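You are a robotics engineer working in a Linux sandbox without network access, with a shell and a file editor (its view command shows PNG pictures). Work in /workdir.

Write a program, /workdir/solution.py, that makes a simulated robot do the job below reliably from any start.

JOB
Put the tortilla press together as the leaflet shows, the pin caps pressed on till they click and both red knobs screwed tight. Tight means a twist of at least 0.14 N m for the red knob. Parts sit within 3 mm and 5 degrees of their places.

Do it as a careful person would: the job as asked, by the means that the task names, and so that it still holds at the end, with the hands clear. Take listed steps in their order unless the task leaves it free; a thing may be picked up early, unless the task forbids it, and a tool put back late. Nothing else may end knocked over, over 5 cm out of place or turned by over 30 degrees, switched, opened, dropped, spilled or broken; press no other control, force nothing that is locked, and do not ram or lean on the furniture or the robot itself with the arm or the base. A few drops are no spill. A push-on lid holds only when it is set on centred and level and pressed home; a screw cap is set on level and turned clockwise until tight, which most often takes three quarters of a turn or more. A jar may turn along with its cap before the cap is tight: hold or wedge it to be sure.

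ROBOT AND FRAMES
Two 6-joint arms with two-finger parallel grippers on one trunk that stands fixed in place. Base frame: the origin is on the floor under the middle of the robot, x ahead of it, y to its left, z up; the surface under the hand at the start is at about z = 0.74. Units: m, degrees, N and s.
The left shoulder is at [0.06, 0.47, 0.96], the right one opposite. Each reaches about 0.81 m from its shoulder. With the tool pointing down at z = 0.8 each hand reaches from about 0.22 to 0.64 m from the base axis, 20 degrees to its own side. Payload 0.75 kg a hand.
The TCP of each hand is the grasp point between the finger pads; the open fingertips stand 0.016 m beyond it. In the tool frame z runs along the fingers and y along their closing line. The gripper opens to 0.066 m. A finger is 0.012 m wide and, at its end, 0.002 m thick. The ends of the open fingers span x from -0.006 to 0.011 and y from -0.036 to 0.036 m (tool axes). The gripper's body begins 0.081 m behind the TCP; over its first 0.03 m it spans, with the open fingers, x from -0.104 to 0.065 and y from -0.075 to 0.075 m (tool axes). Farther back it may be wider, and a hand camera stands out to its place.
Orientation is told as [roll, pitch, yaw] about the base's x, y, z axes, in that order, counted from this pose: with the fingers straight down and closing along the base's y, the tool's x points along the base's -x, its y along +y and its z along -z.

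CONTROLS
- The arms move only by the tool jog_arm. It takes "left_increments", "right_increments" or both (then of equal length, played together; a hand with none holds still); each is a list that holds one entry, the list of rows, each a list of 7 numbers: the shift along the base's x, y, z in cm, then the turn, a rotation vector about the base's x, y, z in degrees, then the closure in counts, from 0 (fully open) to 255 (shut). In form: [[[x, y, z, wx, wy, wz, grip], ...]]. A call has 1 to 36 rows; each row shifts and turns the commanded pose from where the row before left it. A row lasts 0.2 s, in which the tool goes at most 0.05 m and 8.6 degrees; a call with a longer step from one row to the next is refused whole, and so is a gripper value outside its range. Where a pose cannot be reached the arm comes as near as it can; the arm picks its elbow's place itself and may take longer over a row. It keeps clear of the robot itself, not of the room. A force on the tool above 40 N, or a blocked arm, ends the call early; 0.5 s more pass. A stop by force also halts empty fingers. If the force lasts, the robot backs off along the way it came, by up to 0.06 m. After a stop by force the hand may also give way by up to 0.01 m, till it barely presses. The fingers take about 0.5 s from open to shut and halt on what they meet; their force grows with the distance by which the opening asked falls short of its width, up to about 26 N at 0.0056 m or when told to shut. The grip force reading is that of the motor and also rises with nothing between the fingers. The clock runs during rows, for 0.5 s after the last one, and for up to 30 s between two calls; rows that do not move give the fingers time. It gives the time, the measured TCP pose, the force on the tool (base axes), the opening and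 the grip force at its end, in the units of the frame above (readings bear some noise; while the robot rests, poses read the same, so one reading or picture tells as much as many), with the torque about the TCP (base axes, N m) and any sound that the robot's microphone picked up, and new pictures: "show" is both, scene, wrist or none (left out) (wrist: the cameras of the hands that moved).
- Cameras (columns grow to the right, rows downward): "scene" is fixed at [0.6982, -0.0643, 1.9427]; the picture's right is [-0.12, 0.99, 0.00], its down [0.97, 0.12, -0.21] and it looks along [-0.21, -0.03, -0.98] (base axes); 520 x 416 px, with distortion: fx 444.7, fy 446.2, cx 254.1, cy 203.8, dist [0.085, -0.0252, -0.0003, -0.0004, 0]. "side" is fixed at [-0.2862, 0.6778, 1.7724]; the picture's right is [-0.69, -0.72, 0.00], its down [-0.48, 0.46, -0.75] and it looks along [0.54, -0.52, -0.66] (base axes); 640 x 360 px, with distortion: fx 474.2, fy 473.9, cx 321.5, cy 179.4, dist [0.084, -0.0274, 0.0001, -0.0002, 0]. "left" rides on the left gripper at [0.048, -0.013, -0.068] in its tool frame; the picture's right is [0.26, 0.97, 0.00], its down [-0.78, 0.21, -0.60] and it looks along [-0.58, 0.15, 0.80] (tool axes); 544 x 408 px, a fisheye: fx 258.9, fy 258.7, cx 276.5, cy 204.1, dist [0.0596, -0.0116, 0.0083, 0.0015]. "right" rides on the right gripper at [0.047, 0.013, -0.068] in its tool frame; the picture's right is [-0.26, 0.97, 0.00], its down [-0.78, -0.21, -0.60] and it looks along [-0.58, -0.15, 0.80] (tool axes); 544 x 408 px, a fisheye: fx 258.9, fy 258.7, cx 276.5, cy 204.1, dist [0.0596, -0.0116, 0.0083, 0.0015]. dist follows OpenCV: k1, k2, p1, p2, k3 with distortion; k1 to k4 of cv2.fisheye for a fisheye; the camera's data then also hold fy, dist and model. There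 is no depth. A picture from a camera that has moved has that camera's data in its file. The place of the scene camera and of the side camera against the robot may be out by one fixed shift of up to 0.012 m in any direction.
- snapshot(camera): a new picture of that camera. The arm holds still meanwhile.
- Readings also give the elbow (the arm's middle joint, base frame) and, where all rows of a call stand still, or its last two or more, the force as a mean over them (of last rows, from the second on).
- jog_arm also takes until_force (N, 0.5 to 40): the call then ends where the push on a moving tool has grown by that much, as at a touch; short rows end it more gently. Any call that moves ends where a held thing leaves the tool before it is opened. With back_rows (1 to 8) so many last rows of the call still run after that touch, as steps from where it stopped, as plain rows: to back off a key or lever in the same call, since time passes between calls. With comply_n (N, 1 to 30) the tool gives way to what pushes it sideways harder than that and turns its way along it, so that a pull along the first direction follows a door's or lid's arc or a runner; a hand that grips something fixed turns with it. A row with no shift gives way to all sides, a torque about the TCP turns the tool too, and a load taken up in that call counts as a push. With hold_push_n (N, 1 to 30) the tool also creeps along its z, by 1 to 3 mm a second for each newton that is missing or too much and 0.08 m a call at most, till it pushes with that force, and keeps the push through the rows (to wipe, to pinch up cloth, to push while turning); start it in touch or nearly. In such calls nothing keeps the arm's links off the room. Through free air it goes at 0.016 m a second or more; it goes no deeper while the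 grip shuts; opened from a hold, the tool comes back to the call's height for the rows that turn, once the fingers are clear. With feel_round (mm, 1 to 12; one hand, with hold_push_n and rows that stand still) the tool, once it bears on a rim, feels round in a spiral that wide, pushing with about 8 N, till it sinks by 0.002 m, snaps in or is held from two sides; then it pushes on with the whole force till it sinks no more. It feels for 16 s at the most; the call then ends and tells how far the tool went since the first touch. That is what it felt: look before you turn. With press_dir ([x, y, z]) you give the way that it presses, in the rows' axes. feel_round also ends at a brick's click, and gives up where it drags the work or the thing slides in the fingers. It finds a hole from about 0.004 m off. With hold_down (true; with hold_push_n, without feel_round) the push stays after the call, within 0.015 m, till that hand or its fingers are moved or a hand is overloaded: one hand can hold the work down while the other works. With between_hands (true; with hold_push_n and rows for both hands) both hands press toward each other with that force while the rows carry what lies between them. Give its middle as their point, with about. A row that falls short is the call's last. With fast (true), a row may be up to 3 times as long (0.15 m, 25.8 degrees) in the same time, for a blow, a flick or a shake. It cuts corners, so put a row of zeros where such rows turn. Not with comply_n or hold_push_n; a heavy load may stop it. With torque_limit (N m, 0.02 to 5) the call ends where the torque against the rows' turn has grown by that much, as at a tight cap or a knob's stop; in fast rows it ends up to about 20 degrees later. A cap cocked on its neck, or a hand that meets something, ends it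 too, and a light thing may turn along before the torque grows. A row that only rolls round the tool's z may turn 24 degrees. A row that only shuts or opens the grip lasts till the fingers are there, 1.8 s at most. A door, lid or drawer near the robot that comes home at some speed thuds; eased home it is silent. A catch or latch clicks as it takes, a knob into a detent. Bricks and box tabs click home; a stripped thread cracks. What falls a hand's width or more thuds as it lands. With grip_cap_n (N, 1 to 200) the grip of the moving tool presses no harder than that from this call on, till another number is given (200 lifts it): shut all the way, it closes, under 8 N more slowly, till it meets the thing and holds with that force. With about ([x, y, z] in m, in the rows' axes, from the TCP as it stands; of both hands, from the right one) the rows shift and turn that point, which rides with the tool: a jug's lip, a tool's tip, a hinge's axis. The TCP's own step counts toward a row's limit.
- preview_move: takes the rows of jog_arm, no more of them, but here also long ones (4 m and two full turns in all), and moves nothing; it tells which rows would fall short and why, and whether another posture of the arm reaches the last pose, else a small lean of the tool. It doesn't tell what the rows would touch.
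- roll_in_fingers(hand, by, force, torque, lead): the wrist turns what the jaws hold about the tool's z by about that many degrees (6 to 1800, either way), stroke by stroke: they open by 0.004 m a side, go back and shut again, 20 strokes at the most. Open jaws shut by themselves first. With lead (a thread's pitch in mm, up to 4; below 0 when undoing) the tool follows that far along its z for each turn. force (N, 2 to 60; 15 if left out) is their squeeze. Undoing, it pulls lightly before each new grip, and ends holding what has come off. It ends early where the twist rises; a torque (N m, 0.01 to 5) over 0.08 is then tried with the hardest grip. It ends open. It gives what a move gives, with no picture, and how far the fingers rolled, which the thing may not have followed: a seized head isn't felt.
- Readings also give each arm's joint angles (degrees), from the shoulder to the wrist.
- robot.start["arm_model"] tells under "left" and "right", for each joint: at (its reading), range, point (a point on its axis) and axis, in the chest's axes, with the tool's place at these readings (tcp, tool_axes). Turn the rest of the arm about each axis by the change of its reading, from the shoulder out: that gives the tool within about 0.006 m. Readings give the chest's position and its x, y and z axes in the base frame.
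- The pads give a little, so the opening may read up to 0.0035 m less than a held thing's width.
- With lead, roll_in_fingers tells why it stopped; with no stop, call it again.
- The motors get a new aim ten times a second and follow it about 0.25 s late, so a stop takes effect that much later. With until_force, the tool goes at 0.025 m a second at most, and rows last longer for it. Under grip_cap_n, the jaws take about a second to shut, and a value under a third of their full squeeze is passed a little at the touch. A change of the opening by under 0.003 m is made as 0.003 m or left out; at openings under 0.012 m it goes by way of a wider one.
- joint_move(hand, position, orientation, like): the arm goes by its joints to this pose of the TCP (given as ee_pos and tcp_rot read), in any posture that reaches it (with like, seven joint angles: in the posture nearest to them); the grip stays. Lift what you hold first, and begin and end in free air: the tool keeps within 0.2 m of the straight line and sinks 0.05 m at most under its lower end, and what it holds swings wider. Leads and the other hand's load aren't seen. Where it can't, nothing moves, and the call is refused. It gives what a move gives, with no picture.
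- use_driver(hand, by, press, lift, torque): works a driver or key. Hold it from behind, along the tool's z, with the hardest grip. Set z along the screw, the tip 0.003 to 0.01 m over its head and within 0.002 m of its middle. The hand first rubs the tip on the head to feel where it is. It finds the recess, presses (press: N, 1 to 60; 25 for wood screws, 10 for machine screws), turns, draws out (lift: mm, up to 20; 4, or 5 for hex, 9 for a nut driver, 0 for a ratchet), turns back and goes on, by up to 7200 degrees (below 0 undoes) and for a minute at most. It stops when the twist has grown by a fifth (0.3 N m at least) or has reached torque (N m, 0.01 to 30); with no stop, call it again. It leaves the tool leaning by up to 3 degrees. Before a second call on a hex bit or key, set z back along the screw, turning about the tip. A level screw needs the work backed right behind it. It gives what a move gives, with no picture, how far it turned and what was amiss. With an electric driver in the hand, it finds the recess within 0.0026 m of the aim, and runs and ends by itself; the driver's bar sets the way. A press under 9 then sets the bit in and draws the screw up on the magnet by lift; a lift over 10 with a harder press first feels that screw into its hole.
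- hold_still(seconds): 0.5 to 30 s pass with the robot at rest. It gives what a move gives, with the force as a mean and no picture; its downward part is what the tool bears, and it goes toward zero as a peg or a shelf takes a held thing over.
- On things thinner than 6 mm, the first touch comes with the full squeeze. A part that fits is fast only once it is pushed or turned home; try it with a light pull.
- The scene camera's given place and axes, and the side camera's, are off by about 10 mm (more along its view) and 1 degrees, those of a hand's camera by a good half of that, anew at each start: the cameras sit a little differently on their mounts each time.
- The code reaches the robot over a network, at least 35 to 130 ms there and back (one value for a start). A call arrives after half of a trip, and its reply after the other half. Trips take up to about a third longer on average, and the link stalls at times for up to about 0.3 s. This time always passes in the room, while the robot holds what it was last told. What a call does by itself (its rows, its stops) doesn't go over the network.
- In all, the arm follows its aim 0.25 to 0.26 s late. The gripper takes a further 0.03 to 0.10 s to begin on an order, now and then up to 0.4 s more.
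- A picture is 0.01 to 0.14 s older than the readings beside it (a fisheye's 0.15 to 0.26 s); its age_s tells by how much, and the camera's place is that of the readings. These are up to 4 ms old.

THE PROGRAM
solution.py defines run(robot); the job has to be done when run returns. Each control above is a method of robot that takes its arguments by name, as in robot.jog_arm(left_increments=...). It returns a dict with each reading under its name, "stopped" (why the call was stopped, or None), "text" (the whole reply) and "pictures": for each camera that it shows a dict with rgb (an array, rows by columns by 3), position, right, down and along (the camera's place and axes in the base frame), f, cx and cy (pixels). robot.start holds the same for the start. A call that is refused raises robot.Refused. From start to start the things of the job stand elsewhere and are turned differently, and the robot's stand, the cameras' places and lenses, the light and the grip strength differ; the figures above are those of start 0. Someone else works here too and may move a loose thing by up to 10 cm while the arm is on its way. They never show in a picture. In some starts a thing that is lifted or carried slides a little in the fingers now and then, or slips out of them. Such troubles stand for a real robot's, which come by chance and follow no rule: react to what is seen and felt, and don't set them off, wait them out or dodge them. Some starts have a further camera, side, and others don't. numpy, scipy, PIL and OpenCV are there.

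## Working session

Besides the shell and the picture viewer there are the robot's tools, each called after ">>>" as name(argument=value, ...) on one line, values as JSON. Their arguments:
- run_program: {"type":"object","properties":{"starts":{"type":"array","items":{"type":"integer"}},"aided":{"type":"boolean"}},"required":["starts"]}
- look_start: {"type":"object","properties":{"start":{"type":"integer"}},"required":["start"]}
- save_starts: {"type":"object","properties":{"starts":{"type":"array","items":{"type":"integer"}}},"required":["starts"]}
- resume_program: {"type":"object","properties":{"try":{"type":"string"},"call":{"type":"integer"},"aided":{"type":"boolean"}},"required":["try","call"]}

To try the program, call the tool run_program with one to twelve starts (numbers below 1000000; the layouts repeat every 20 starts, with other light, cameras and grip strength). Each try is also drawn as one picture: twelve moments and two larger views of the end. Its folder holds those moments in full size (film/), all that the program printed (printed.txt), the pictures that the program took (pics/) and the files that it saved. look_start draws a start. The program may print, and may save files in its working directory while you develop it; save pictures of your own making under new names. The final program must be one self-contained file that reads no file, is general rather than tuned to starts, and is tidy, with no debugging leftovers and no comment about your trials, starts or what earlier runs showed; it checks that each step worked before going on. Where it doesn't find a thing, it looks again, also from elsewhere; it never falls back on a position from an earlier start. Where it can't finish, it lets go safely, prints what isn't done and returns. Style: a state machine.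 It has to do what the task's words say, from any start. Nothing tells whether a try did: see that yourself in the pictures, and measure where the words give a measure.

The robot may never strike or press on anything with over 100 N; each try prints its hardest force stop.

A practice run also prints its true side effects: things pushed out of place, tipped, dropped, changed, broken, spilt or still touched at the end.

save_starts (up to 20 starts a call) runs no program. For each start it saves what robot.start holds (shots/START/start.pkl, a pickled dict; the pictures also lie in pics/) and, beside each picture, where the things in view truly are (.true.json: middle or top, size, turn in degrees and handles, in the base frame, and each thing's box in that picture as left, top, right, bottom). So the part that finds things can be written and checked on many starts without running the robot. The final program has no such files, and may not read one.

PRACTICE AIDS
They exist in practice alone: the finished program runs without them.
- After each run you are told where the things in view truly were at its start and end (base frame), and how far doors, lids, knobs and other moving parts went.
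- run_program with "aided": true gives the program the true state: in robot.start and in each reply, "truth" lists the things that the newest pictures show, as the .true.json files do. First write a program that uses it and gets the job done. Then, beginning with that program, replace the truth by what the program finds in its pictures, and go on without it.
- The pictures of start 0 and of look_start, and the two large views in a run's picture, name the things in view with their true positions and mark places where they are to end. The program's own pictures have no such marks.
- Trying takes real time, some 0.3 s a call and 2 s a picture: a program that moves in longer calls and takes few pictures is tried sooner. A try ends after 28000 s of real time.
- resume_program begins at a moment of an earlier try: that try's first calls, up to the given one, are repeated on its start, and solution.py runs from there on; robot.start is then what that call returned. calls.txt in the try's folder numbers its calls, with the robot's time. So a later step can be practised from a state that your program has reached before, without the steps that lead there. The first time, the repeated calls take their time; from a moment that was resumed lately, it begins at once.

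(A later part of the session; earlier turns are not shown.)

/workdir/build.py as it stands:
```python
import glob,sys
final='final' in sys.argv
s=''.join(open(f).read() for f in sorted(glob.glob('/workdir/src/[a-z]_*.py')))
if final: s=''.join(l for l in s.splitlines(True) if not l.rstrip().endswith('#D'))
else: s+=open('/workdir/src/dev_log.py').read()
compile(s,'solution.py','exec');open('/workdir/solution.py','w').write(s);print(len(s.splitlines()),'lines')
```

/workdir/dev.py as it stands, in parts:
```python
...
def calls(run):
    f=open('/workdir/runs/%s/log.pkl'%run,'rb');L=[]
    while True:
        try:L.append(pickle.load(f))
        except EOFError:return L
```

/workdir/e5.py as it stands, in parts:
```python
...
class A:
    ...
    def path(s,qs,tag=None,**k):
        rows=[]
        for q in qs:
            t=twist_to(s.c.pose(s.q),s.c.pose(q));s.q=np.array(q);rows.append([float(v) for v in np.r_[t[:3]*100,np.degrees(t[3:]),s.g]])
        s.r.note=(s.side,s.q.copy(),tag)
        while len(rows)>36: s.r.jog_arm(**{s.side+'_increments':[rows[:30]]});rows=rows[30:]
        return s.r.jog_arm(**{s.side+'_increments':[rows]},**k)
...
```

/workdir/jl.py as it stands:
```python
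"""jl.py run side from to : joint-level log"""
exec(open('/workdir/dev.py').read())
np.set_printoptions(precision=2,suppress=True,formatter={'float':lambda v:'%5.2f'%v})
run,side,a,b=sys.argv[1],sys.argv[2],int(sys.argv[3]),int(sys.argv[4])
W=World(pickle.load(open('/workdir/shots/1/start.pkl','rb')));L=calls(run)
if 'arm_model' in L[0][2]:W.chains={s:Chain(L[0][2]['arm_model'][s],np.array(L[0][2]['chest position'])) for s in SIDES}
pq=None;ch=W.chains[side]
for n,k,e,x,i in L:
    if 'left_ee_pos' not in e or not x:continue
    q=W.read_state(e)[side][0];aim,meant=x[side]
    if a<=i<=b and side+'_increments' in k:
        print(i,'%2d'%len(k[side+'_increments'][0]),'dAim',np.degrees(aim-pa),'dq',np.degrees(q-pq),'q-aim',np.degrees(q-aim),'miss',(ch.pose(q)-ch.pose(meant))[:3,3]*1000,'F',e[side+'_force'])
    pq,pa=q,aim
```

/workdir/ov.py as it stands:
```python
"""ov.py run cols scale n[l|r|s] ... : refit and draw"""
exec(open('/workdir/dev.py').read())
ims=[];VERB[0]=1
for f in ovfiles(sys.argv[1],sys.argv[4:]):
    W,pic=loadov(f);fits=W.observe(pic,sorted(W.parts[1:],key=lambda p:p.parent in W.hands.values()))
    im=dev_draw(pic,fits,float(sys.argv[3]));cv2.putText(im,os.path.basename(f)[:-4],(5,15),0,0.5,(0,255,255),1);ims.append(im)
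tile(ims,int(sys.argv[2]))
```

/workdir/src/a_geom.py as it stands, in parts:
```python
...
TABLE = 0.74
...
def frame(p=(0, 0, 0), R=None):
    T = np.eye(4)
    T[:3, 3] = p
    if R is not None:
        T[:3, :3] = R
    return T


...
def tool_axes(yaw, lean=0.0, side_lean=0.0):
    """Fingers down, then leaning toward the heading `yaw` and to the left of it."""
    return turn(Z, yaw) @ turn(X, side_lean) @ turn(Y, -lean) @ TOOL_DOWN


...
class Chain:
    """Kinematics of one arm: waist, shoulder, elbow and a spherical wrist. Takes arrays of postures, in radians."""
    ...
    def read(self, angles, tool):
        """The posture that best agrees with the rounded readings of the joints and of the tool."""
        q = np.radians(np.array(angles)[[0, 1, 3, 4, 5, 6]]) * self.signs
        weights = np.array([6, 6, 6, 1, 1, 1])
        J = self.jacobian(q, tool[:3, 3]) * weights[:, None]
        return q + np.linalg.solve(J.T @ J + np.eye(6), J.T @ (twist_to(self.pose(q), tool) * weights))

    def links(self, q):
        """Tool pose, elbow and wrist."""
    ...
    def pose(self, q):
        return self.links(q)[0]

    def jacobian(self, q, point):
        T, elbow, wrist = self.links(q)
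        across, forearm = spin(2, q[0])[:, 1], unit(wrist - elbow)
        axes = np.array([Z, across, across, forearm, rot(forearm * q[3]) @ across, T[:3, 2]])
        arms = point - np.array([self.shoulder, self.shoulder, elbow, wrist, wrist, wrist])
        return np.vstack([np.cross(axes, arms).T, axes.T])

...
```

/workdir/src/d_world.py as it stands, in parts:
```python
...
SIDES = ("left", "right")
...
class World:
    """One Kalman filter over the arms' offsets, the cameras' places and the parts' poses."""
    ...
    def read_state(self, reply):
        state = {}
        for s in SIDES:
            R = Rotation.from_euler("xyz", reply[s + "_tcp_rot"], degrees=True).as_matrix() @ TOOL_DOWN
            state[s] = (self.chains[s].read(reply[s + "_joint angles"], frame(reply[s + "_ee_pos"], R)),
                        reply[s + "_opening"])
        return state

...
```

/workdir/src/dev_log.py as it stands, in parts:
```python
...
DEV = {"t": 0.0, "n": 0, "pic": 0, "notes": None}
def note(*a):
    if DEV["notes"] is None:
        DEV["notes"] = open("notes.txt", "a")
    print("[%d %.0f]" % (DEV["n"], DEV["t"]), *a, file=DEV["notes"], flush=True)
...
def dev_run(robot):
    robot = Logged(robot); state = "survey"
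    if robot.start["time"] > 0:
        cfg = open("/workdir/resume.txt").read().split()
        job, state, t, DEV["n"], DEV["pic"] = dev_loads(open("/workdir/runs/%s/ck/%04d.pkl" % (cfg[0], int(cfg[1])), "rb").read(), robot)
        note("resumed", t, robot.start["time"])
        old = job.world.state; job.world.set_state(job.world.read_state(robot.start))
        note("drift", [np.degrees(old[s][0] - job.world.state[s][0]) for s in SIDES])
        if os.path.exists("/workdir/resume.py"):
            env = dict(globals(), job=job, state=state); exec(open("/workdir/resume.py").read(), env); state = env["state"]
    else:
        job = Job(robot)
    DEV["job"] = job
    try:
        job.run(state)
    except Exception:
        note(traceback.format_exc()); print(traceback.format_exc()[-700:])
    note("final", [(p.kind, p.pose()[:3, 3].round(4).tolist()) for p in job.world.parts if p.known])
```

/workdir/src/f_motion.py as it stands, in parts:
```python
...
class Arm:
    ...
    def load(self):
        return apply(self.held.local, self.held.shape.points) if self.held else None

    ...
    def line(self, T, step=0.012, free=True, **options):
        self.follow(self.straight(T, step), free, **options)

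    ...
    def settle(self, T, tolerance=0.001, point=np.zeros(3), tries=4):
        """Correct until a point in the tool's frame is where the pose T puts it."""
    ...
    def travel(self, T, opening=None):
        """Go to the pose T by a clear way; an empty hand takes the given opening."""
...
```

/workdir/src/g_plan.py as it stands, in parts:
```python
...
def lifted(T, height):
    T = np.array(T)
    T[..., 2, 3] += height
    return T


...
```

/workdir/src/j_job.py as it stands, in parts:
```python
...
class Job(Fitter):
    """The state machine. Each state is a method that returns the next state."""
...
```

```bash
cd /workdir && grep -v candidate runs/013_start14/notes.txt | cut -c1-220 | tail -42; echo; grep -v "candidate\|look\|settled" runs/013_start18/notes.txt | cut -c1-200
```

```text
[31 67] == STATE choose
[34 76] look scene 
[34 76] == STATE place_base
[34 76] base at [ 0.482 -0.032] 177.12538848702496
[34 76] drag 4.6 right [0.118 0.    0.026] []
[36 84] look right !base:0.43/142/2.0 !rest:0.00/13/0.2 knob:0.79/18/0.2
[37 85] look right !base:0.48/150/2.4 !rest:0.00/13/0.1 knob:0.84/19/0.2
[37 85] TROUBLE <run_path>.Lost: the base isn't where it was ['run', 'place_base', 'slide', 'reach_for', 'sight']
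[37 85] == STATE recover
[37 85] == STATE choose
[39 93] look scene 
[39 93] == STATE place_base
[39 93] base at [ 0.482 -0.032] 177.1142405561643
[39 93] drag 5.0 right [0.118 0.    0.026] []
[41 99] look right !base:0.21/180/3.7 cap:0.69/16/2.3
[42 100] look right base:0.62/170/5.5 cap:0.59/15/0.6
[44 102] look right base:0.65/154/4.8
[44 102] settled right 0 1.5
[47 106] settled right 1 11.0
[48 107] gripped base 39.1 force 32.6
[53 117] look right base:0.65/174/4.4
[53 117] == STATE choose
[55 122] look scene 
[55 122] == STATE place_base
[55 122] base at [ 0.408 -0.023] 177.96155388848135
[55 122] drag 6.8 right [0.118 0.    0.026] []
[57 130] shifted tall right 0.11 0.7 -> 0.80 2.4 [-1.836 -9.537 -7.665  0.021 -0.027 -0.05 ]
[57 130] look right !base:0.35/129/3.7 tall:0.80/41/2.4
[58 132] look right !base:0.34/129/3.8 tall:0.85/41/0.6
[58 132] TROUBLE <run_path>.Lost: the base isn't where it was ['run', 'place_base', 'slide', 'reach_for', 'sight']
[58 132] == STATE recover
[58 132] == STATE choose
[60 139] shifted tall scene 0.08 2.6 -> 0.99 2.0 [-1.149 10.792 -4.081  0.008  0.08   0.205]
[60 139] look scene 
[60 139] == STATE place_base
[60 139] base at [ 0.409 -0.023] 177.97215727181313
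[60 139] drag 5.9 right [0.118 0.    0.026] []
[62 148] shifted tall right 0.07 0.3 -> 0.80 2.1 [-1.977 -8.493 -6.918  0.022  0.197 -0.437]
[62 148] look right !base:0.36/128/3.7 tall:0.80/43/2.1
[63 149] look right !base:0.34/129/3.8 tall:0.77/42/0.6
[63 149] TROUBLE <run_path>.Lost: the base isn't where it was ['run', 'place_base', 'slide', 'reach_for', 'sight']
[63 149] final [('leaflet', [0.7631, -0.0734, 0.7403]), ('base', [0.4088, -0.0235, 0.7403]), ('plate', [0.6378, -0.4523, 0.7388]), ('lever', [0.7074, 0.3171, 0.7399]), ('rest', [0.4604, 0.2516, 0.7395]), ('tall', [0.2838

[0 0] == STATE survey
[15 28] == STATE choose
[18 42] == STATE place_base
[18 42] base at [ 0.516 -0.046] -176.01013621141416
[18 42] drag 7.7 right [0.118 0.    0.026] ['knob']
[18 42] carry knob cost 7.6 direct 2000.2 (np.int64(0), np.int64(5)) [array([0.534, 0.384])]
[24 55] gripped knob 32.4 force 29.1
[28 66] align knob 0 16.8 [  0.428  -1.209 -16.251  -0.412  -0.484  -0.502] []
[30 68] align knob 1 2.2 [-1.053 -0.168 -1.691  0.244 -0.247  0.033] []
[34 75] == STATE choose
[36 81] == STATE place_base
[36 81] base at [ 0.515 -0.045] -175.950400363606
[36 81] drag 3.8 right [0.118 0.    0.026] []
[42 95] gripped base 39.0 force 29.1
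[47 105] == STATE choose
[49 113] == STATE place_base
[49 113] base at [ 0.398 -0.022] 178.97639555843847
[49 113] drag 6.0 right [0.118 0.    0.026] []
[57 126] gripped base 39.0 force 29.0
[62 133] == STATE choose
[64 138] == STATE place_base
[64 138] base at [ 0.389 -0.022] 178.54023939478458
[64 138] == STATE choose
[65 138] == STATE fetch
[65 138] carry short cost 0.2 direct 0.2 (np.int64(1), np.int64(5)) []
[65 138] carry short cost 0.2 direct 0.2 (np.int64(1), np.int64(5)) []
[65 138] carry short cost 0.1 direct 0.1 (np.int64(1), np.int64(5)) []
[65 138] carry short cost 0.2 direct 0.2 (np.int64(1), np.int64(5)) []
[71 147] gripped short 28.9 force 28.8
[74 157] align short 0 14.4 [  0.866  -0.516 -14.161  -0.116   0.219  -0.13 ] []
[76 159] align short 1 1.4 [-0.553  0.972  0.281 -0.167  0.184 -0.202] []
[77 160] align short 0 10.2 [ 3.471  0.984 -9.41  -0.161  0.184 -0.132] []
[82 164] align short 1 0.5 [-0.419  0.31   0.088 -0.064 -0.133  0.072] []
[84 166] upright 0.028 [30.682 -0.569  1.873 -0.086  0.058  0.219] [-3.4, -5.0, 1.8]
[86 169] upright 0.012 [15.859 -0.604  1.887 -0.015 -0.015  0.312] [-3.6, -5.2, 4.1]
[88 172] upright -0.0015 [ 0.857 -0.312  1.925  0.117 -0.02   0.134] [-3.2, -5.3, 2.3]
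[91 177] upright seated [ 1.02  -0.173  0.148  0.193 -0.35   0.579]
[91 177] == STATE choose
[93 182] == STATE fetch
[93 182] carry short cost 0.0 direct 0.0 (np.int64(1), np.int64(5)) []
[99 191] gripped short 28.9 force 29.0
[102 200] align short 0 13.4 [ -0.613  -0.152 -12.863   0.261   0.156  -0.601] []
[104 202] align short 1 1.6 [-0.78  -0.762  0.316 -0.032  0.204  0.273] []
[105 203] align short 0 10.1 [ 3.237 -0.757 -9.37  -0.     0.199  0.314] []
[108 206] align short 1 1.0 [-0.898  0.059  0.005 -0.114 -0.045  0.08 ] []
[110 208] upright 0.028 [31.629 -1.325  1.683 -0.071 -0.194  0.395] [-4.2, -6.6, 4.2]
[112 211] shifted short right 0.36 1.3 -> 0.95 3.9 [ 0.771  1.227  0.622  0.719 -0.844  1.027]
[112 211] upright 0.012 [14.426 -1.533  1.306 -0.326 -0.106  0.214] [-3.3, -5.2, 1.6]
[114 214] upright -0.0015 [ 4.487 -1.481  1.326 -0.033 -0.372  0.075] [-5.2, -8.0, 4.6]
[117 219] upright seated [ 4.423 -0.684  0.174  0.407 -0.097 -0.151]
[117 219] == STATE choose
[119 224] == STATE fetch
[119 224] carry tall cost 5.3 direct 5.3 (np.int64(1), np.int64(1)) []
[119 224] carry tall cost 6.0 direct 6.0 (np.int64(0), np.int64(9)) []
[119 224] carry tall cost 2.8 direct 2.8 (np.int64(1), np.int64(8)) []
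[119 224] carry tall cost 12.9 direct 1000.2 (np.int64(0), np.int64(5)) [array([0.262, 0.179])]
[121 232] shifted rest right 0.47 1.8 -> 0.83 1.1 [-3.141 -0.717  1.05   0.002 -0.085 -0.029]
[128 240] gripped tall 28.9 force 29.1
[131 247] align tall 0 19.0 [ -3.459  -0.278 -17.904  -0.833  -0.686  -0.3  ] []
[133 249] align tall 1 2.9 [ 1.275 -1.242 -1.179  0.112 -0.552  0.003] []
[134 250] align tall 0 11.7 [ -2.479  -1.094 -10.979   0.183  -0.837  -0.047] []
[140 255] align tall 1 2.8 [ 1.502 -0.055  1.336  0.044 -0.49  -0.283] []
[144 259] upright 0.028 [-29.053  -0.198   1.144   0.187   0.152   0.158] [6.4, 3.6, -4.1]
[146 262] upright 0.012 [-13.918  -0.337   1.306   0.138  -0.045   0.315] [7.1, 4.3, -3.9]
[148 265] shifted base right 0.71 5.8 -> 0.98 0.8 [-1.858  2.942  0.337  0.179 -0.117  1.804]
[148 265] upright -0.0015 [-10.668  -0.657   1.248  -0.054   0.434   0.822] [9.8, 3.7, -4.2]
[151 269] upright seated [-12.87   -0.255   0.152   0.059   0.661   0.779]
[151 269] == STATE choose
[153 275] == STATE fetch
[153 275] carry tall cost 7.6 direct 7.6 (np.int64(0), np.int64(20)) []
[160 288] gripped tall 28.9 force 29.1
[163 296] align tall 0 11.8 [  2.955  -0.814 -10.501  -0.186  -0.472   0.61 ] []
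[165 298] align tall 1 1.8 [ 1.061 -0.016 -0.141  0.229 -0.245  0.137] []
[166 299] align tall 0 10.7 [ -3.003   0.247 -10.055   0.259  -0.257   0.114] []
[172 304] align tall 1 2.6 [ 0.116  0.888 -2.252  0.051  0.194  0.013] []
[176 308] upright 0.028 [-28.744   0.987   1.961   0.125   0.32   -0.022] [6.7, -4.1, -4.5]
[178 311] upright 0.012 [-12.636   0.849   1.698  -0.064   0.229  -0.104] [8.6, -4.8, -3.8]
[180 314] upright -0.0015 [-0.041  0.899  1.679  0.072  0.412 -0.184] [9.0, -5.5, -4.6]
[183 318] upright seated [-0.177  0.318  0.159 -0.154  0.109 -0.134]
[183 318] == STATE choose
[185 323] final [('leaflet', [0.8112, -0.08, 0.7404]), ('base', [0.3866, -0.0237, 0.7397]), ('plate', [0.5673, -0.41, 0.7394]), ('lever', [0.6934, 0.2196, 0.7405]), ('rest', [0.451, 0.2051, 0.7397]), 
```

View /workdir/runs/013_start18/film.png

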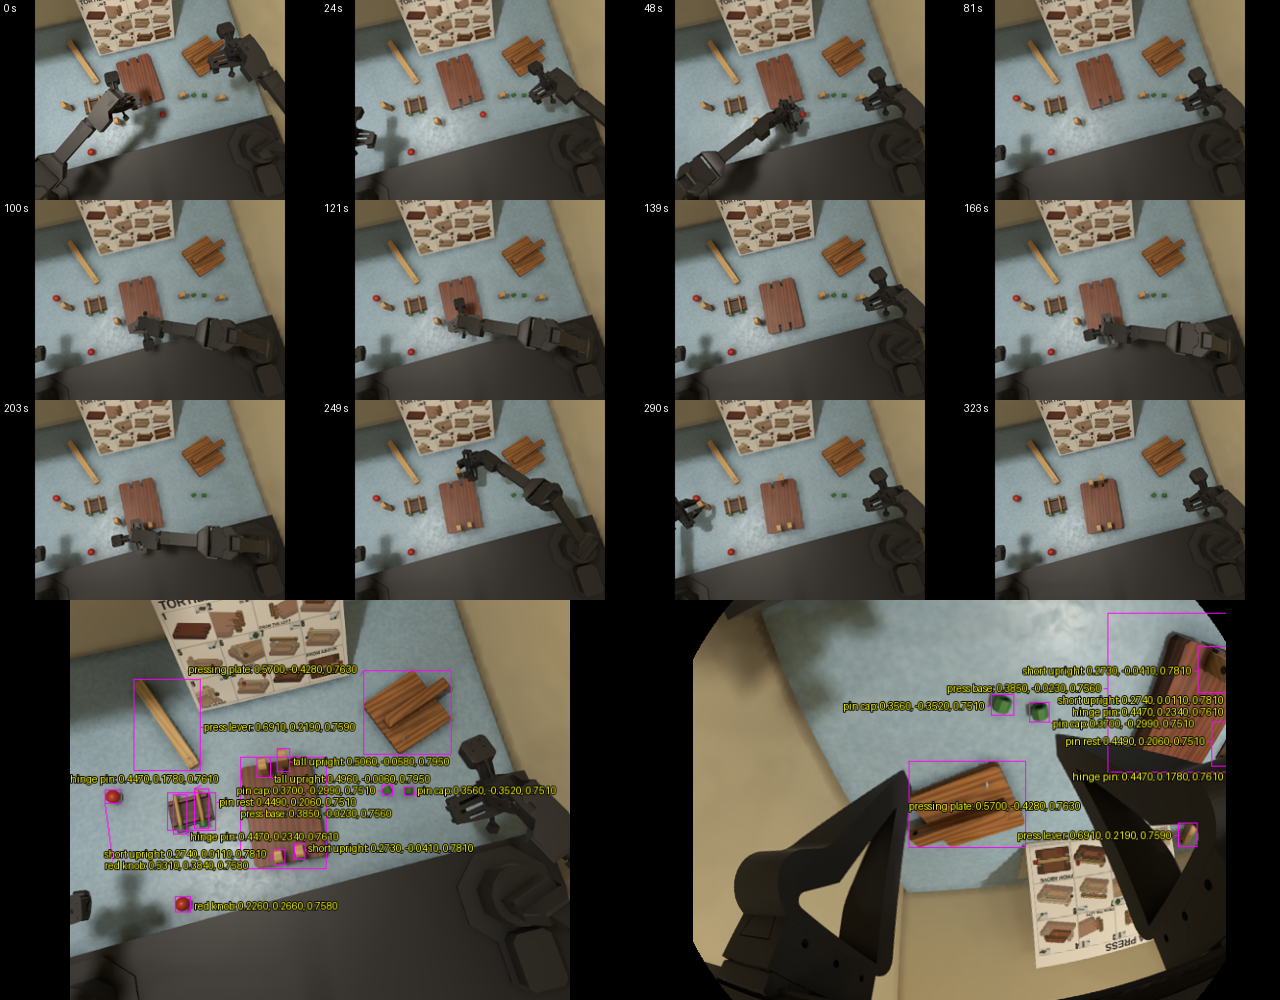

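```bash
cd /workdir && export OMP_NUM_THREADS=1 && python3 ov.py 013_start18 2 1.3 144 146 148 151 >/dev/null; cp v/a.png v/b.png; python3 jl.py 013_start18 right 134 150; python3 ov.py 013_start14 2 1.2 36 42 53 57 > /dev/null; head -40 runs/013_start14/notes.txt | cut -c1-150
```

```text
134  1 dAim [ 0.00  0.00  0.00  0.00  0.00  0.00] dq [-0.01  0.01  0.04 -0.04  0.01 -0.00] q-aim [-0.16  0.73 -0.11 -0.31  0.32  0.46] miss [-0.22 -0.27 -0.68] F [0.8, 0.8, 1.3]
135  2 dAim [ 0.18 -2.06  2.66  1.18 -2.78 -1.95] dq [ 0.22 -0.24  3.02  1.20 -3.21 -2.25] q-aim [-0.11  2.55  0.24 -0.29 -0.11  0.16] miss [-0.84  0.20 -0.95] F [9.5, 5.2, -3.4]
136  1 dAim [-0.45  1.98 -0.72 -0.24  0.43  0.17] dq [-0.02  0.01 -0.07 -0.09  0.10 -0.15] q-aim [ 0.32  0.58  0.89 -0.15 -0.44 -0.16] miss [-0.74 -0.22 -0.91] F [-4.1, -3.4, -0.2]
137  1 dAim [-0.03  0.07 -0.31 -0.00  0.19  0.10] dq [-0.05  0.10 -0.49 -0.18  0.21  0.06] q-aim [ 0.30  0.62  0.70 -0.33 -0.42 -0.21] miss [ 0.83 -0.08  0.52] F [-6.8, -3.3, 1.1]
138  1 dAim [-0.00  0.02  0.26  0.20  0.07  0.07] dq [-0.02  0.01  0.01  0.41 -0.01  0.02] q-aim [ 0.28  0.60  0.45 -0.12 -0.49 -0.25] miss [ 0.72  0.59  1.00] F [-1.8, -0.5, 0.8]
139  1 dAim [ 0.11  0.02  0.09 -0.21  0.06  0.05] dq [ 0.00  0.09  0.04 -0.01  0.41  0.01] q-aim [ 0.17  0.67  0.40  0.08 -0.14 -0.28] miss [-1.06  0.13 -0.45] F [-4.0, -2.5, 0.5]
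140  1 dAim [ 0.00  0.00  0.00  0.00  0.00  0.00] dq [ 0.00  0.12 -0.05 -0.02  0.07  0.08] q-aim [ 0.18  0.79  0.35  0.06 -0.07 -0.20] miss [-0.33 -0.09 -1.07] F [-5.6, -4.1, 1.1]
141  1 dAim [ 0.13 -1.99  0.46  0.03 -0.67  0.03] dq [ 0.05 -0.02  0.01 -0.21 -0.20  0.68] q-aim [ 0.09  2.76 -0.11 -0.19  0.41  0.45] miss [-1.01  0.11 -1.30] F [5.1, 3.0, -3.4]
142  1 dAim [-0.21 -0.11  0.08  0.15 -0.13 -0.36] dq [-0.02 -0.16  0.25  0.13 -0.47 -0.88] q-aim [ 0.29  2.70  0.07 -0.21  0.06 -0.07] miss [-0.05  0.04 -0.62] F [7.5, 5.3, -3.6]
143  5 dAim [ 1.19 -2.20  4.73  1.14 -2.39 -1.20] dq [ 0.78 -2.11  4.27  0.69 -2.22 -0.91] q-aim [-0.12  2.79 -0.40 -0.66  0.23  0.22] miss [ 1.20  0.23  0.31] F [7.0, 4.0, -3.0]
144  1 dAim [ 0.00  0.00  0.00  0.00  0.00  0.00] dq [ 0.01 -0.02  0.00  0.00  0.01  0.01] q-aim [-0.11  2.77 -0.40 -0.65  0.24  0.22] miss [ 1.13  0.33  0.49] F [6.4, 3.6, -4.1]
145  6 dAim [ 0.99 -2.63  5.41  1.40 -2.81 -1.45] dq [ 0.87 -2.61  5.20  1.30 -2.57 -1.21] q-aim [-0.23  2.79 -0.61 -0.75  0.49  0.46] miss [ 1.95 -0.32  0.71] F [8.1, 4.7, -3.0]
146  1 dAim [ 0.00  0.00  0.00  0.00  0.00  0.00] dq [ 0.01 -0.05  0.09  0.00 -0.03 -0.00] q-aim [-0.22  2.74 -0.53 -0.75  0.46  0.45] miss [ 1.69 -0.38  0.78] F [7.1, 4.3, -3.9]
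147  6 dAim [ 0.90 -2.28  4.64  1.18 -2.55 -0.99] dq [ 0.14 -2.32  4.77  1.53 -3.15 -1.47] q-aim [-0.98  2.70 -0.40 -0.40 -0.13 -0.03] miss [ 8.39 -5.68  0.72] F [10.3, 5.9, -3.8]
148  1 dAim [ 0.00  0.00  0.00  0.00  0.00  0.00] dq [ 0.00 -0.01  0.01 -0.02  0.03 -0.03] q-aim [-0.97  2.69 -0.38 -0.41 -0.10 -0.07] miss [ 8.21 -5.71  0.71] F [9.8, 3.7, -4.2]
149  3 dAim [ 0.00  0.00  0.00  0.00  0.00  0.00] dq [ 0.87 -0.21  0.21 -0.02  0.12  0.22] q-aim [-0.10  2.48 -0.18 -0.44  0.02  0.15] miss [ 1.17  0.58  1.56] F [6.4, 4.8, -3.7]
150  7 dAim [-1.72 -6.46  2.23 -2.56  4.45  2.68] dq [-1.42 -6.40  2.18 -2.37  4.38  2.52] q-aim [ 0.19  2.53 -0.22 -0.24 -0.05 -0.01] miss [ 0.90 -0.47  0.95] F [5.9, 4.4, -2.6]
[0 0] == STATE survey
[3 4] candidate base [ 0.483 -0.047  0.74 ] 0.0411 0.95 0.98
[3 4] candidate leaflet [ 0.765 -0.072  0.74 ] 0.0658 0.79 0.75
[15 29] candidate leaflet [ 0.767 -0.079  0.74 ] 0.1925 0.67 2.64
[15 29] candidate plate [ 0.632 -0.459  0.74 ] 0.1636 0.93 8.18
[15 29] candidate lever [0.708 0.316 0.74 ] 0.0381 0.76 7.57
[15 29] candidate rest [0.457 0.254 0.74 ] 0.0305 0.74 6.27
[15 29] candidate knob [0.213 0.089 0.74 ] 0.0030 0.80 4.34
[15 29] candidate knob [ 0.4   -0.204  0.74 ] 0.0017 0.51 4.04
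[15 29] candidate cap [ 0.395 -0.385  0.751] 0.0008 0.37 4.29
[15 29] candidate tall [0.537 0.171 0.74 ] 0.0149 0.84 6.12
[15 29] candidate short [0.539 0.17  0.74 ] 0.0123 0.80 6.68
[15 29] candidate tall [0.269 0.225 0.74 ] 0.0065 0.84 3.44
[15 29] candidate short [ 0.455 -0.301  0.74 ] 0.0075 0.66 5.90
[15 29] candidate tall [0.269 0.226 0.74 ] 0.0064 0.84 3.44
[15 29] candidate short [0.27  0.226 0.74 ] 0.0056 0.85 3.79
[15 29] candidate short [ 0.244 -0.413  0.74 ] 0.0039 0.76 2.81
[15 29] == STATE choose
[18 43] look scene 
[18 43] == STATE search
[18 43] missing ['knob', 'cap', 'cap']
[31 67] candidate knob [ 0.404 -0.205  0.776] 0.0033 0.81 4.34
[31 67] candidate cap [ 0.396 -0.387  0.749] 0.0014 0.61 4.38
[31 67] candidate cap [ 0.432 -0.494  0.749] 0.0009 0.66 2.63
[31 67] == STATE choose
[34 76] look scene 
[34 76] == STATE place_base
[34 76] base at [ 0.482 -0.032] 177.12538848702496
[34 76] drag 4.6 right [0.118 0.    0.026] []
[36 84] look right !base:0.43/142/2.0 !rest:0.00/13/0.2 knob:0.79/18/0.2
[37 85] look right !base:0.48/150/2.4 !rest:0.00/13/0.1 knob:0.84/19/0.2
[37 85] TROUBLE <run_path>.Lost: the base isn't where it was ['run', 'place_base', 'slide', 'reach_for', 'sight']
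[37 85] == STATE recover
[37 85] == STATE choose
[39 93] look scene 
[39 93] == STATE place_base
[39 93] base at [ 0.482 -0.032] 177.1142405561643
[39 93] drag 5.0 right [0.118 0.    0.026] []
[41 99] look right !base:0.21/180/3.7 cap:0.69/16/2.3
[42 100] look right base:0.62/170/5.5 cap:0.59/15/0.6
```

View /workdir/v/b.png

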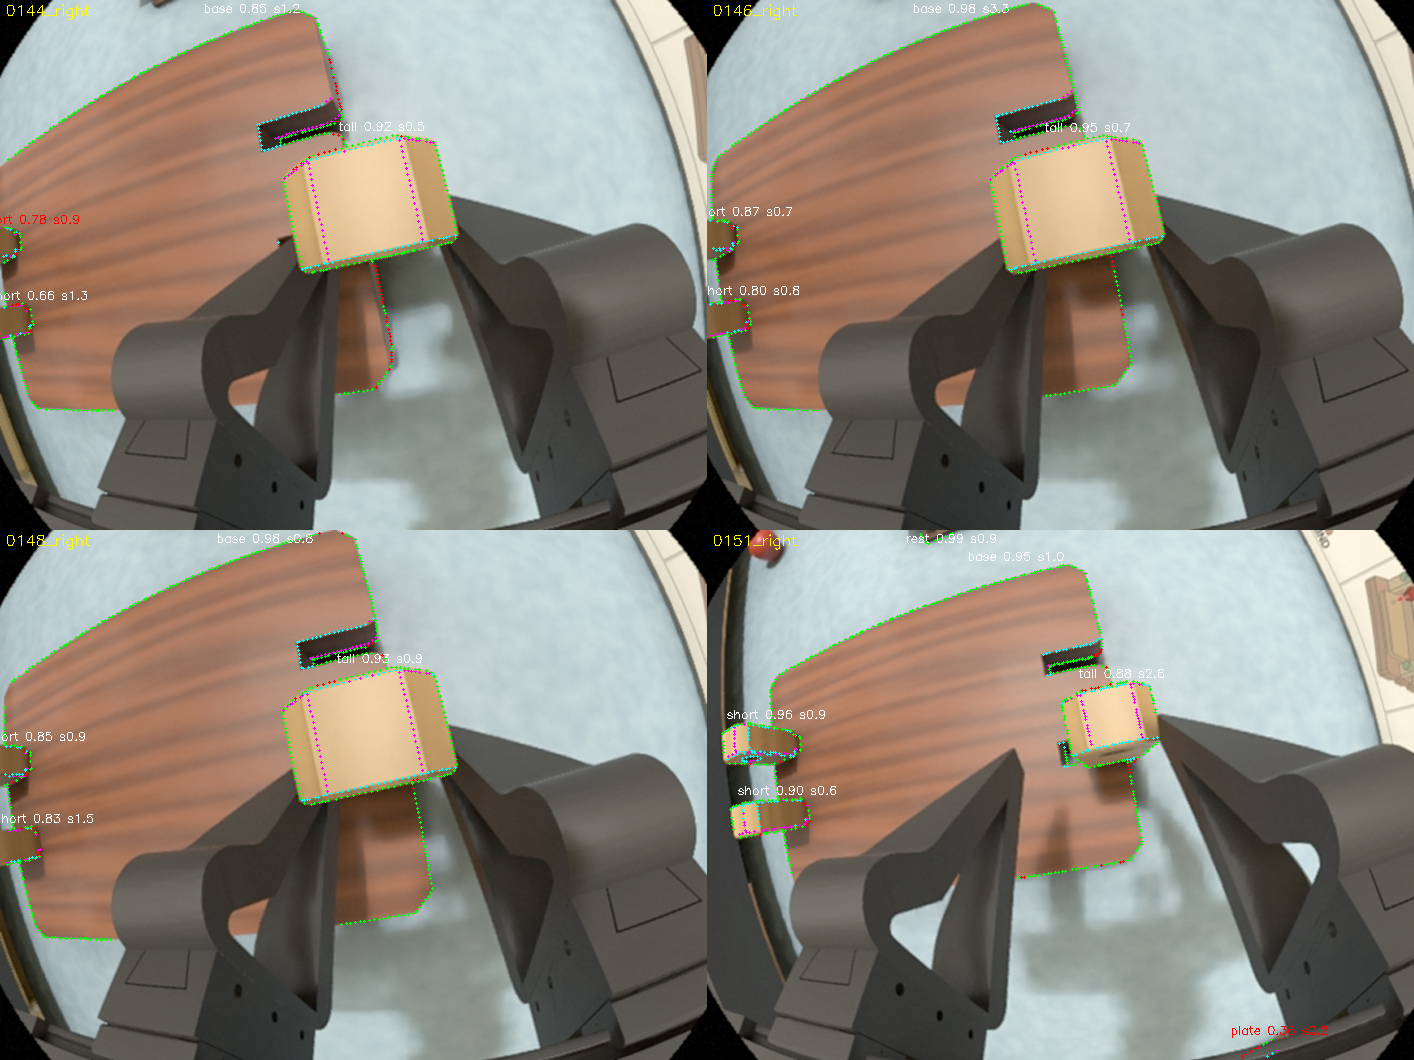

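View /workdir/v/a.png

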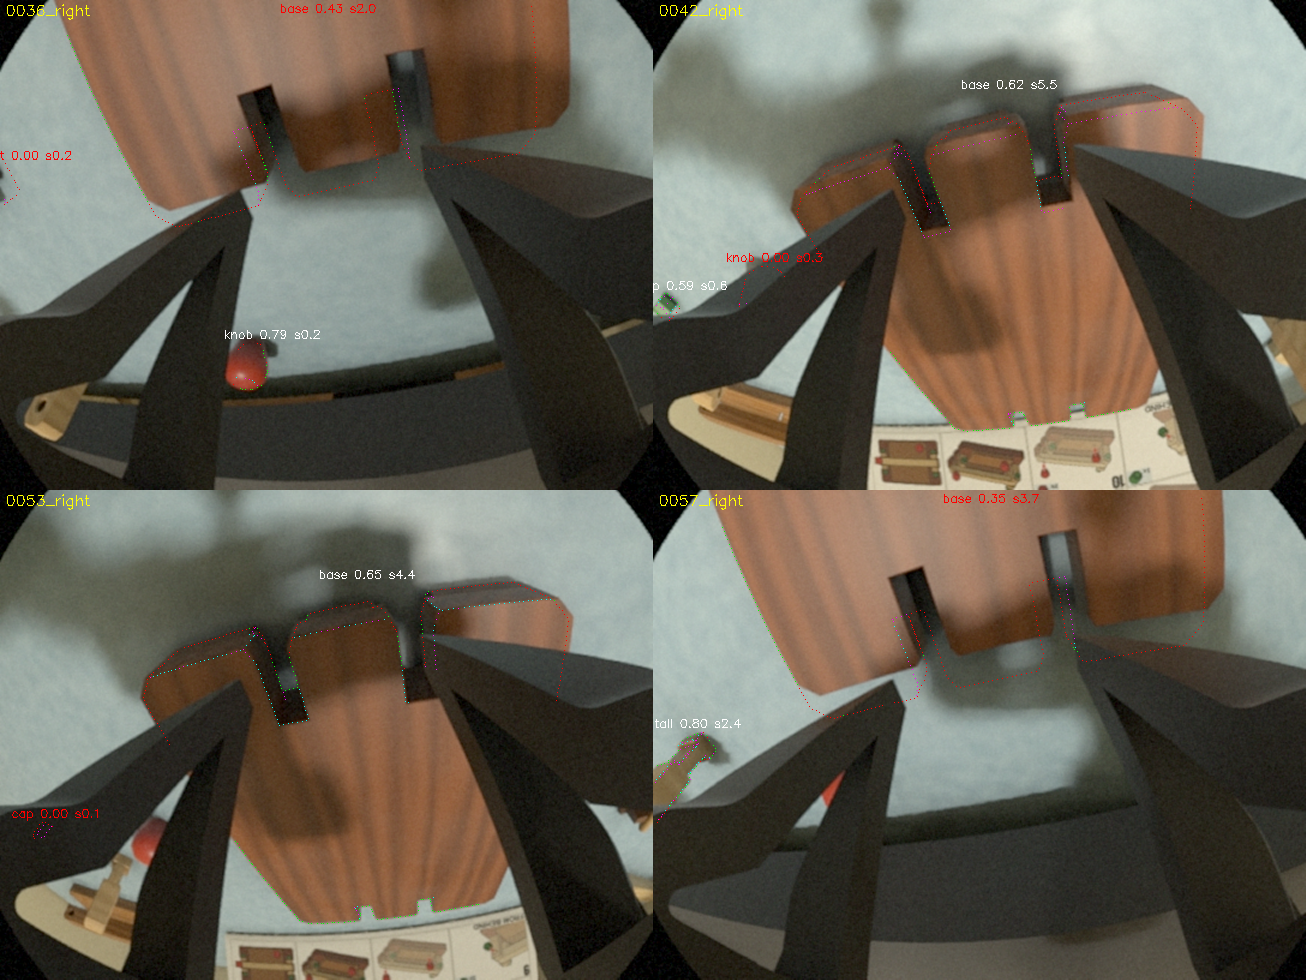

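```bash
cd /workdir && export OMP_NUM_THREADS=1 && cat > a8.py <<'E'
exec(open('/workdir/dev.py').read())
for run in sys.argv[1:]:
  L=calls(run);W=World(pickle.load(open('/workdir/shots/1/start.pkl','rb')))
  W.chains={s:Chain(L[0][2]['arm_model'][s],np.array(L[0][2]['chest position'])) for s in SIDES}
  for side in SIDES:
    ch=W.chains[side];D=[]
    for n,k,e,x,i in L[4:]:
        if 'left_ee_pos' not in e or not x or side+'_increments' not in k:continue
        q=W.read_state(e)[side][0];aim=x[side][0]
        tau=ch.jacobian(q,ch.pose(q)[:3,3]).T@np.r_[e[side+'_force'],e[side+'_wrist_torque']]
        T,el,wr=ch.links(q);fo=ch.fore*math.sin(q[1]+q[2]);re=fo+ch.upper*math.sin(q[1]+ch.bend)
        D.append(np.r_[q-aim,tau,re,fo])
    D=np.array(D)
    if len(D)<20:continue
    for j in range(6):
        A=np.c_[D[:,6+j],np.ones(len(D))] if j not in(1,2) else np.c_[D[:,6+j],np.ones(len(D)),D[:,12:]]
        c=np.linalg.lstsq(A,D[:,j],rcond=None)[0];r=D[:,j]-A@c
        print(run,side,j,len(D),'K %.0f'%(1/c[0]),np.degrees(c[1:]),'res %.2f of %.2f deg'%(np.degrees(r.std()),np.degrees(D[:,j].std())),'tau sd %.2f'%D[:,6+j].std())
E
python3 a8.py 013_start18 012_start12
```

```text
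013_start18 left 0 61 K 1396 [0.03] res 0.13 of 0.13 deg tau sd 0.76
013_start18 left 1 61 K 67 [-0.46  0.7   2.97] res 1.24 of 1.45 deg tau sd 0.86
013_start18 left 2 61 K 253 [-0.55  2.14  1.16] res 0.41 of 0.54 deg tau sd 1.10
013_start18 left 3 61 K -166 [0.11] res 0.63 of 0.63 deg tau sd 0.15
013_start18 left 4 61 K 743 [0.08] res 0.96 of 0.97 deg tau sd 1.08
013_start18 left 5 61 K -184 [0.07] res 1.09 of 1.09 deg tau sd 0.03
013_start18 right 0 124 K 113 [0.12] res 0.27 of 0.38 deg tau sd 0.52
013_start18 right 1 124 K 100 [-0.08  2.32  0.34] res 0.65 of 0.87 deg tau sd 0.92
013_start18 right 2 124 K 204 [ 0.28 -1.12  2.33] res 0.27 of 0.43 deg tau sd 1.18
013_start18 right 3 124 K 233 [-0.09] res 0.26 of 0.26 deg tau sd 0.17
013_start18 right 4 124 K -1392 [-0.14] res 0.29 of 0.29 deg tau sd 0.88
013_start18 right 5 124 K 18 [0.11] res 0.33 of 0.36 deg tau sd 0.04
```

```bash
cd /workdir
echo "013_start18 183" > resume.txt; cat > resume.py <<'E'
arm=job.arms['right']
for (x,y,yaw,lean,side) in ((0.33,-0.2,45,0,35),(0.33,-0.2,45,35,0)):
    R=tool_axes(yaw,lean,side)
    T=frame(np.array([x,y,TABLE+0.004])-R@np.array([0.0025,0,0.016]),R)
    arm.travel(lifted(T,0.03),0.0); arm.line(T); arm.settle(T)
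    note("PRESS",DEV["n"])
    for d in (4,7,10,14,18,22,26,30,22,14,7,0):
        arm.line(lifted(T,-d/1000),free=False)
        if job.rig.reply['right_force'][2]>30: arm.line(T,free=False);break
    arm.line(lifted(T,0.03))
state="end"
E
head -5 runs/013_start18/calls.txt; sed -n 181,186p runs/013_start18/calls.txt | cut -c1-120
```

```text
1 2.5 s joint_move
2 4.1 s joint_move
3 4.2 s snapshot
4 7.3 s jog_arm
5 8.1 s jog_arm
181 315.0 s jog_arm
182 317.0 s jog_arm
183 317.8 s jog_arm
184 323.3 s jog_arm
185 323.4 s snapshot
```

>>> resume_program(try="013_start18", call=183)

```text
start 18: the program crashed; ended at 336 s after 12 calls; force stops 0; side effects: none; picture: runs/014_start18/film.png
truly, at the start (base frame, m): press base middle [0.513, -0.045, 0.756], turned 4.0 degrees; short upright middle [0.379, -0.235, 0.781], turned 99.0 degrees; tall upright middle [0.467, 0.326, 0.795], turned 25.0 degrees; short upright middle [0.318, -0.418, 0.781], turned 84.0 degrees; tall upright middle [0.333, 0.105, 0.795], turned 3.0 degrees; pressing plate middle [0.57, -0.428, 0.763], turned -70.0 degrees; press lever middle [0.691, 0.219, 0.759], turned -160.0 degrees; hinge pin middle [0.447, 0.234, 0.761], turned -91.0 degrees; hinge pin middle [0.447, 0.178, 0.761], turned -91.0 degrees; red knob middle [0.313, -0.119, 0.758], turned 174.0 degrees; red knob middle [0.226, 0.266, 0.758], turned 62.0 degrees; pin cap middle [0.37, -0.299, 0.751], turned -76.0 degrees; pin cap middle [0.356, -0.352, 0.751], turned -109.0 degrees; pin rest middle [0.449, 0.206, 0.751], turned -91.0 degrees
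truly, at the end (base frame, m): press base middle [0.385, -0.023, 0.756], turned -4.0 degrees; short upright middle [0.274, 0.011, 0.781], turned 177.0 degrees; tall upright middle [0.496, -0.006, 0.795], turned -4.0 degrees; short upright middle [0.273, -0.041, 0.781], turned 176.0 degrees; tall upright middle [0.506, -0.058, 0.795], turned -3.0 degrees; pressing plate middle [0.57, -0.428, 0.763], turned -70.0 degrees; press lever middle [0.691, 0.219, 0.759], turned -160.0 degrees; hinge pin middle [0.447, 0.234, 0.761], turned -91.0 degrees; hinge pin middle [0.447, 0.178, 0.761], turned -91.0 degrees; red knob middle [0.531, 0.384, 0.758], turned -180.0 degrees; red knob middle [0.226, 0.266, 0.758], turned 62.0 degrees; pin cap middle [0.37, -0.299, 0.751], turned -76.0 degrees; pin cap middle [0.356, -0.352, 0.751], turned -109.0 degrees; pin rest middle [0.449, 0.206, 0.751], turned -91.0 degrees; leaflet middle [0.804, -0.08, 0.873], turned -90.0 degrees
Traceback (most recent call last):
  File "solution.py", line 2002, in run
    return dev_run(robot)  #D
  File "solution.py", line 2080, in dev_run
    env = dict(globals(), job=job, state=state); exec(open("/workdir/resume.py").read(), env); state = env["state"]
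                                                 ~~~~^^^^^^^^^^^^^^^^^^^^^^^^^^^^^^^^^^^^^^^^
  File "<string>", line 5, in <module>
  File "solution.py", line 1266, in line
    self.follow(self.straight(T, step), free, **options)
                ~~~~~~~~~~~~~^^^^^^^^^
  File "solution.py", line 1262, in straight
    raise Trouble(f"the {self.side} hand can't reach along its way")
<run_path>.Trouble: the right hand can't reach along its way
```

```bash
cd /workdir && export OMP_NUM_THREADS=1 && cat runs/014_start18/notes.txt | cut -c1-200; python3 - <<'E'
for n in __import__('pickle').Unpickler(open('/workdir/runs/014_start18/log.pkl','rb')).load()[2]['text'].split('\n')[-4:]:print(n)
E
sed -i 's/DEV\["job"\] = job$/DEV["job"] = job/' src/dev_log.py; python3 - <<'E'
s=open('/workdir/src/dev_log.py').read()
s=s.replace('''        if os.path.exists("/workdir/resume.py"):
            env = dict(globals(), job=job, state=state); exec(open("/workdir/resume.py").read(), env); state = env["state"]
    else:
        job = Job(robot)
    DEV["job"] = job
    try:
''','''    else:
        job = Job(robot)
    DEV["job"] = job
    try:
        if robot.start["time"] > 0 and os.path.exists("/workdir/resume.py"):
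            env = dict(globals(), job=job, state=state); exec(open("/workdir/resume.py").read(), env); state = env["state"]
''')
open('/workdir/src/dev_log.py','w').write(s)
E
cat > resume.py <<'E'
arm=job.arms['right']
for (x,y,yaw,lean,side) in ((0.33,-0.2,45,0,35),(0.42,-0.2,37,30,0),(0.33,-0.2,45,-25,0)):
    R=tool_axes(yaw,lean,side)
    T=frame(np.array([x,y,TABLE+0.004])-R@np.array([0.0025,0,0.016]),R)
    arm.travel(lifted(T,0.03),0.0); arm.line(T); arm.settle(T)
    note("PRESS",DEV["n"])
    for d in (4,7,10,14,18,22,26,30,22,14,7,0):
        arm.line(lifted(T,-d/1000),free=False)
        if job.rig.reply['right_force'][2]>30: arm.line(T,free=False);break
    arm.line(lifted(T,0.03))
state="end"
E
python3 build.py
```

```text
[183 318] resumed 317.8 317.8
[183 318] drift [array([-0.003,  0.017, -0.014, -0.003, -0.013,  0.001]), array([ 0.024, -0.003,  0.002,  0.016,  0.002,  0.009])]
[187 324] settled right 2 0.7
[187 324] PRESS 187
right_elbow: [-0.0388, -0.5029, 1.2479]
left joints allow a turn about the tool's z of: [270.0, -70.0]
chest position: [-0.0, 0.0001, 0.96]
chest axes: [[1.0, 0.0, 0.0], [0.0, 1.0, 0.0], [0.0, 0.0, 1.0]]
2088 lines
```

>>> resume_program(try="013_start18", call=183)

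```text
start 18: the program ran to its end; ended at 337 s after 13 calls; force stops 0; side effects: none; picture: runs/015_start18/film.png
truly, at the start (base frame, m): press base middle [0.513, -0.045, 0.756], turned 4.0 degrees; short upright middle [0.379, -0.235, 0.781], turned 99.0 degrees; tall upright middle [0.467, 0.326, 0.795], turned 25.0 degrees; short upright middle [0.318, -0.418, 0.781], turned 84.0 degrees; tall upright middle [0.333, 0.105, 0.795], turned 3.0 degrees; pressing plate middle [0.57, -0.428, 0.763], turned -70.0 degrees; press lever middle [0.691, 0.219, 0.759], turned -160.0 degrees; hinge pin middle [0.447, 0.234, 0.761], turned -91.0 degrees; hinge pin middle [0.447, 0.178, 0.761], turned -91.0 degrees; red knob middle [0.313, -0.119, 0.758], turned 174.0 degrees; red knob middle [0.226, 0.266, 0.758], turned 62.0 degrees; pin cap middle [0.37, -0.299, 0.751], turned -76.0 degrees; pin cap middle [0.356, -0.352, 0.751], turned -109.0 degrees; pin rest middle [0.449, 0.206, 0.751], turned -91.0 degrees
truly, at the end (base frame, m): press base middle [0.385, -0.023, 0.756], turned -4.0 degrees; short upright middle [0.274, 0.011, 0.781], turned 177.0 degrees; tall upright middle [0.496, -0.006, 0.795], turned -4.0 degrees; short upright middle [0.273, -0.041, 0.781], turned 176.0 degrees; tall upright middle [0.506, -0.058, 0.795], turned -3.0 degrees; pressing plate middle [0.57, -0.428, 0.763], turned -70.0 degrees; press lever middle [0.691, 0.219, 0.759], turned -160.0 degrees; hinge pin middle [0.447, 0.234, 0.761], turned -91.0 degrees; hinge pin middle [0.447, 0.178, 0.761], turned -91.0 degrees; red knob middle [0.531, 0.384, 0.758], turned -180.0 degrees; red knob middle [0.226, 0.266, 0.758], turned 62.0 degrees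; pin cap middle [0.37, -0.299, 0.751], turned -76.0 degrees; pin cap middle [0.356, -0.352, 0.751], turned -109.0 degrees; pin rest middle [0.449, 0.206, 0.751], turned -91.0 degrees; leaflet middle [0.804, -0.08, 0.873], turned -90.0 degrees
Traceback (most recent call last):
  File "solution.py", line 2084, in dev_run
    env = dict(globals(), job=job, state=state); exec(open("/workdir/resume.py").read(), env); state = env["state"]
                                                 ~~~~^^^^^^^^^^^^^^^^^^^^^^^^^^^^^^^^^^^^^^^^
  File "<string>", line 5, in <module>
  File "solution.py", line 1266, in line
    self.follow(self.straight(T, step), free, **options)
                ~~~~~~~~~~~~~^^^^^^^^^
  File "solution.py", line 1262, in straight
    raise Trouble(f"the {self.side} hand can't reach along its way")
<run_path>.Trouble: the right hand can't reach along its way
```

```bash
cd /workdir && export OMP_NUM_THREADS=1 && cut -c1-200 runs/015_start18/notes.txt | grep -v final; python3 jl.py 015_start18 right 186 260 | sed 's/dAim.*q-aim/q-aim/' | cut -c1-130
```

```text
[183 318] resumed 317.8 317.8
[183 318] drift [array([-0.003,  0.017, -0.014, -0.003, -0.013,  0.001]), array([ 0.024, -0.003,  0.002,  0.016,  0.002,  0.009])]
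[188 325] settled right 3 1.0
[188 325] PRESS 188
[196 336] Traceback (most recent call last):
  File "solution.py", line 2084, in dev_run
    env = dict(globals(), job=job, state=state); exec(open("/workdir/resume.py").read(), env); state = env["state"]
                                                 ~~~~^^^^^^^^^^^^^^^^^^^^^^^^^^^^^^^^^^^^^^^^
  File "<string>", line 5, in <module>
  File "solution.py", line 1266, in line
    self.follow(self.straight(T, step), free, **options)
                ~~~~~~~~~~~~~^^^^^^^^^
  File "solution.py", line 1262, in straight
    raise Trouble(f"the {self.side} hand can't reach along its way")
<run_path>.Trouble: the right hand can't reach along its way

186  1 q-aim [-0.07  2.14 -0.21  0.05 -0.27 -0.09] miss [ 0.78  1.03  0.43] F [4.0, 1.8, -3.7]
187  1 q-aim [ 0.23  0.62 -0.03  0.24 -0.63 -0.39] miss [-0.17  0.87  0.59] F [0.5, -0.5, 0.9]
188  1 q-aim [ 0.32  0.71  0.18 -0.02 -0.24  0.10] miss [-0.29  0.43  0.60] F [-1.4, -0.2, 0.9]
189  1 q-aim [ 0.19  0.50 -0.04  0.35 -0.25 -0.43] miss [ 0.36  0.31  0.97] F [0.2, 0.4, 1.5]
190  1 q-aim [ 0.09  0.41  0.38  0.26  0.35 -0.04] miss [-0.11  0.02  2.63] F [-6.5, -3.1, 8.8]
191  1 q-aim [ 0.10 -0.02  0.41  0.05  0.66  0.25] miss [-0.04  0.07  5.54] F [-6.6, -6.0, 15.5]
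192  1 q-aim [-0.01 -0.56  0.53  0.05  1.11  0.38] miss [ 0.05  0.03  9.43] F [-9.5, -8.9, 25.6]
193  1 q-aim [-0.12 -1.12  0.66  0.01  1.61  0.57] miss [ 0.01 -0.08 13.50] F [-11.9, -11.9, 32.1]
194  3 q-aim [ 0.01  2.17 -0.34  0.21 -0.36 -0.20] miss [ 1.47 -0.79  0.41] F [3.8, 2.1, -3.4]
195  4 q-aim [ 0.00  2.27 -0.37  0.19 -0.33 -0.08] miss [ 1.52 -0.83 -0.04] F [3.6, 1.6, -3.6]
196 19 q-aim [-0.15  0.66 -0.07  0.66 -0.05 -0.71] miss [-2.09 -0.82 -1.40] F [-0.3, 0.1, 2.4]
```

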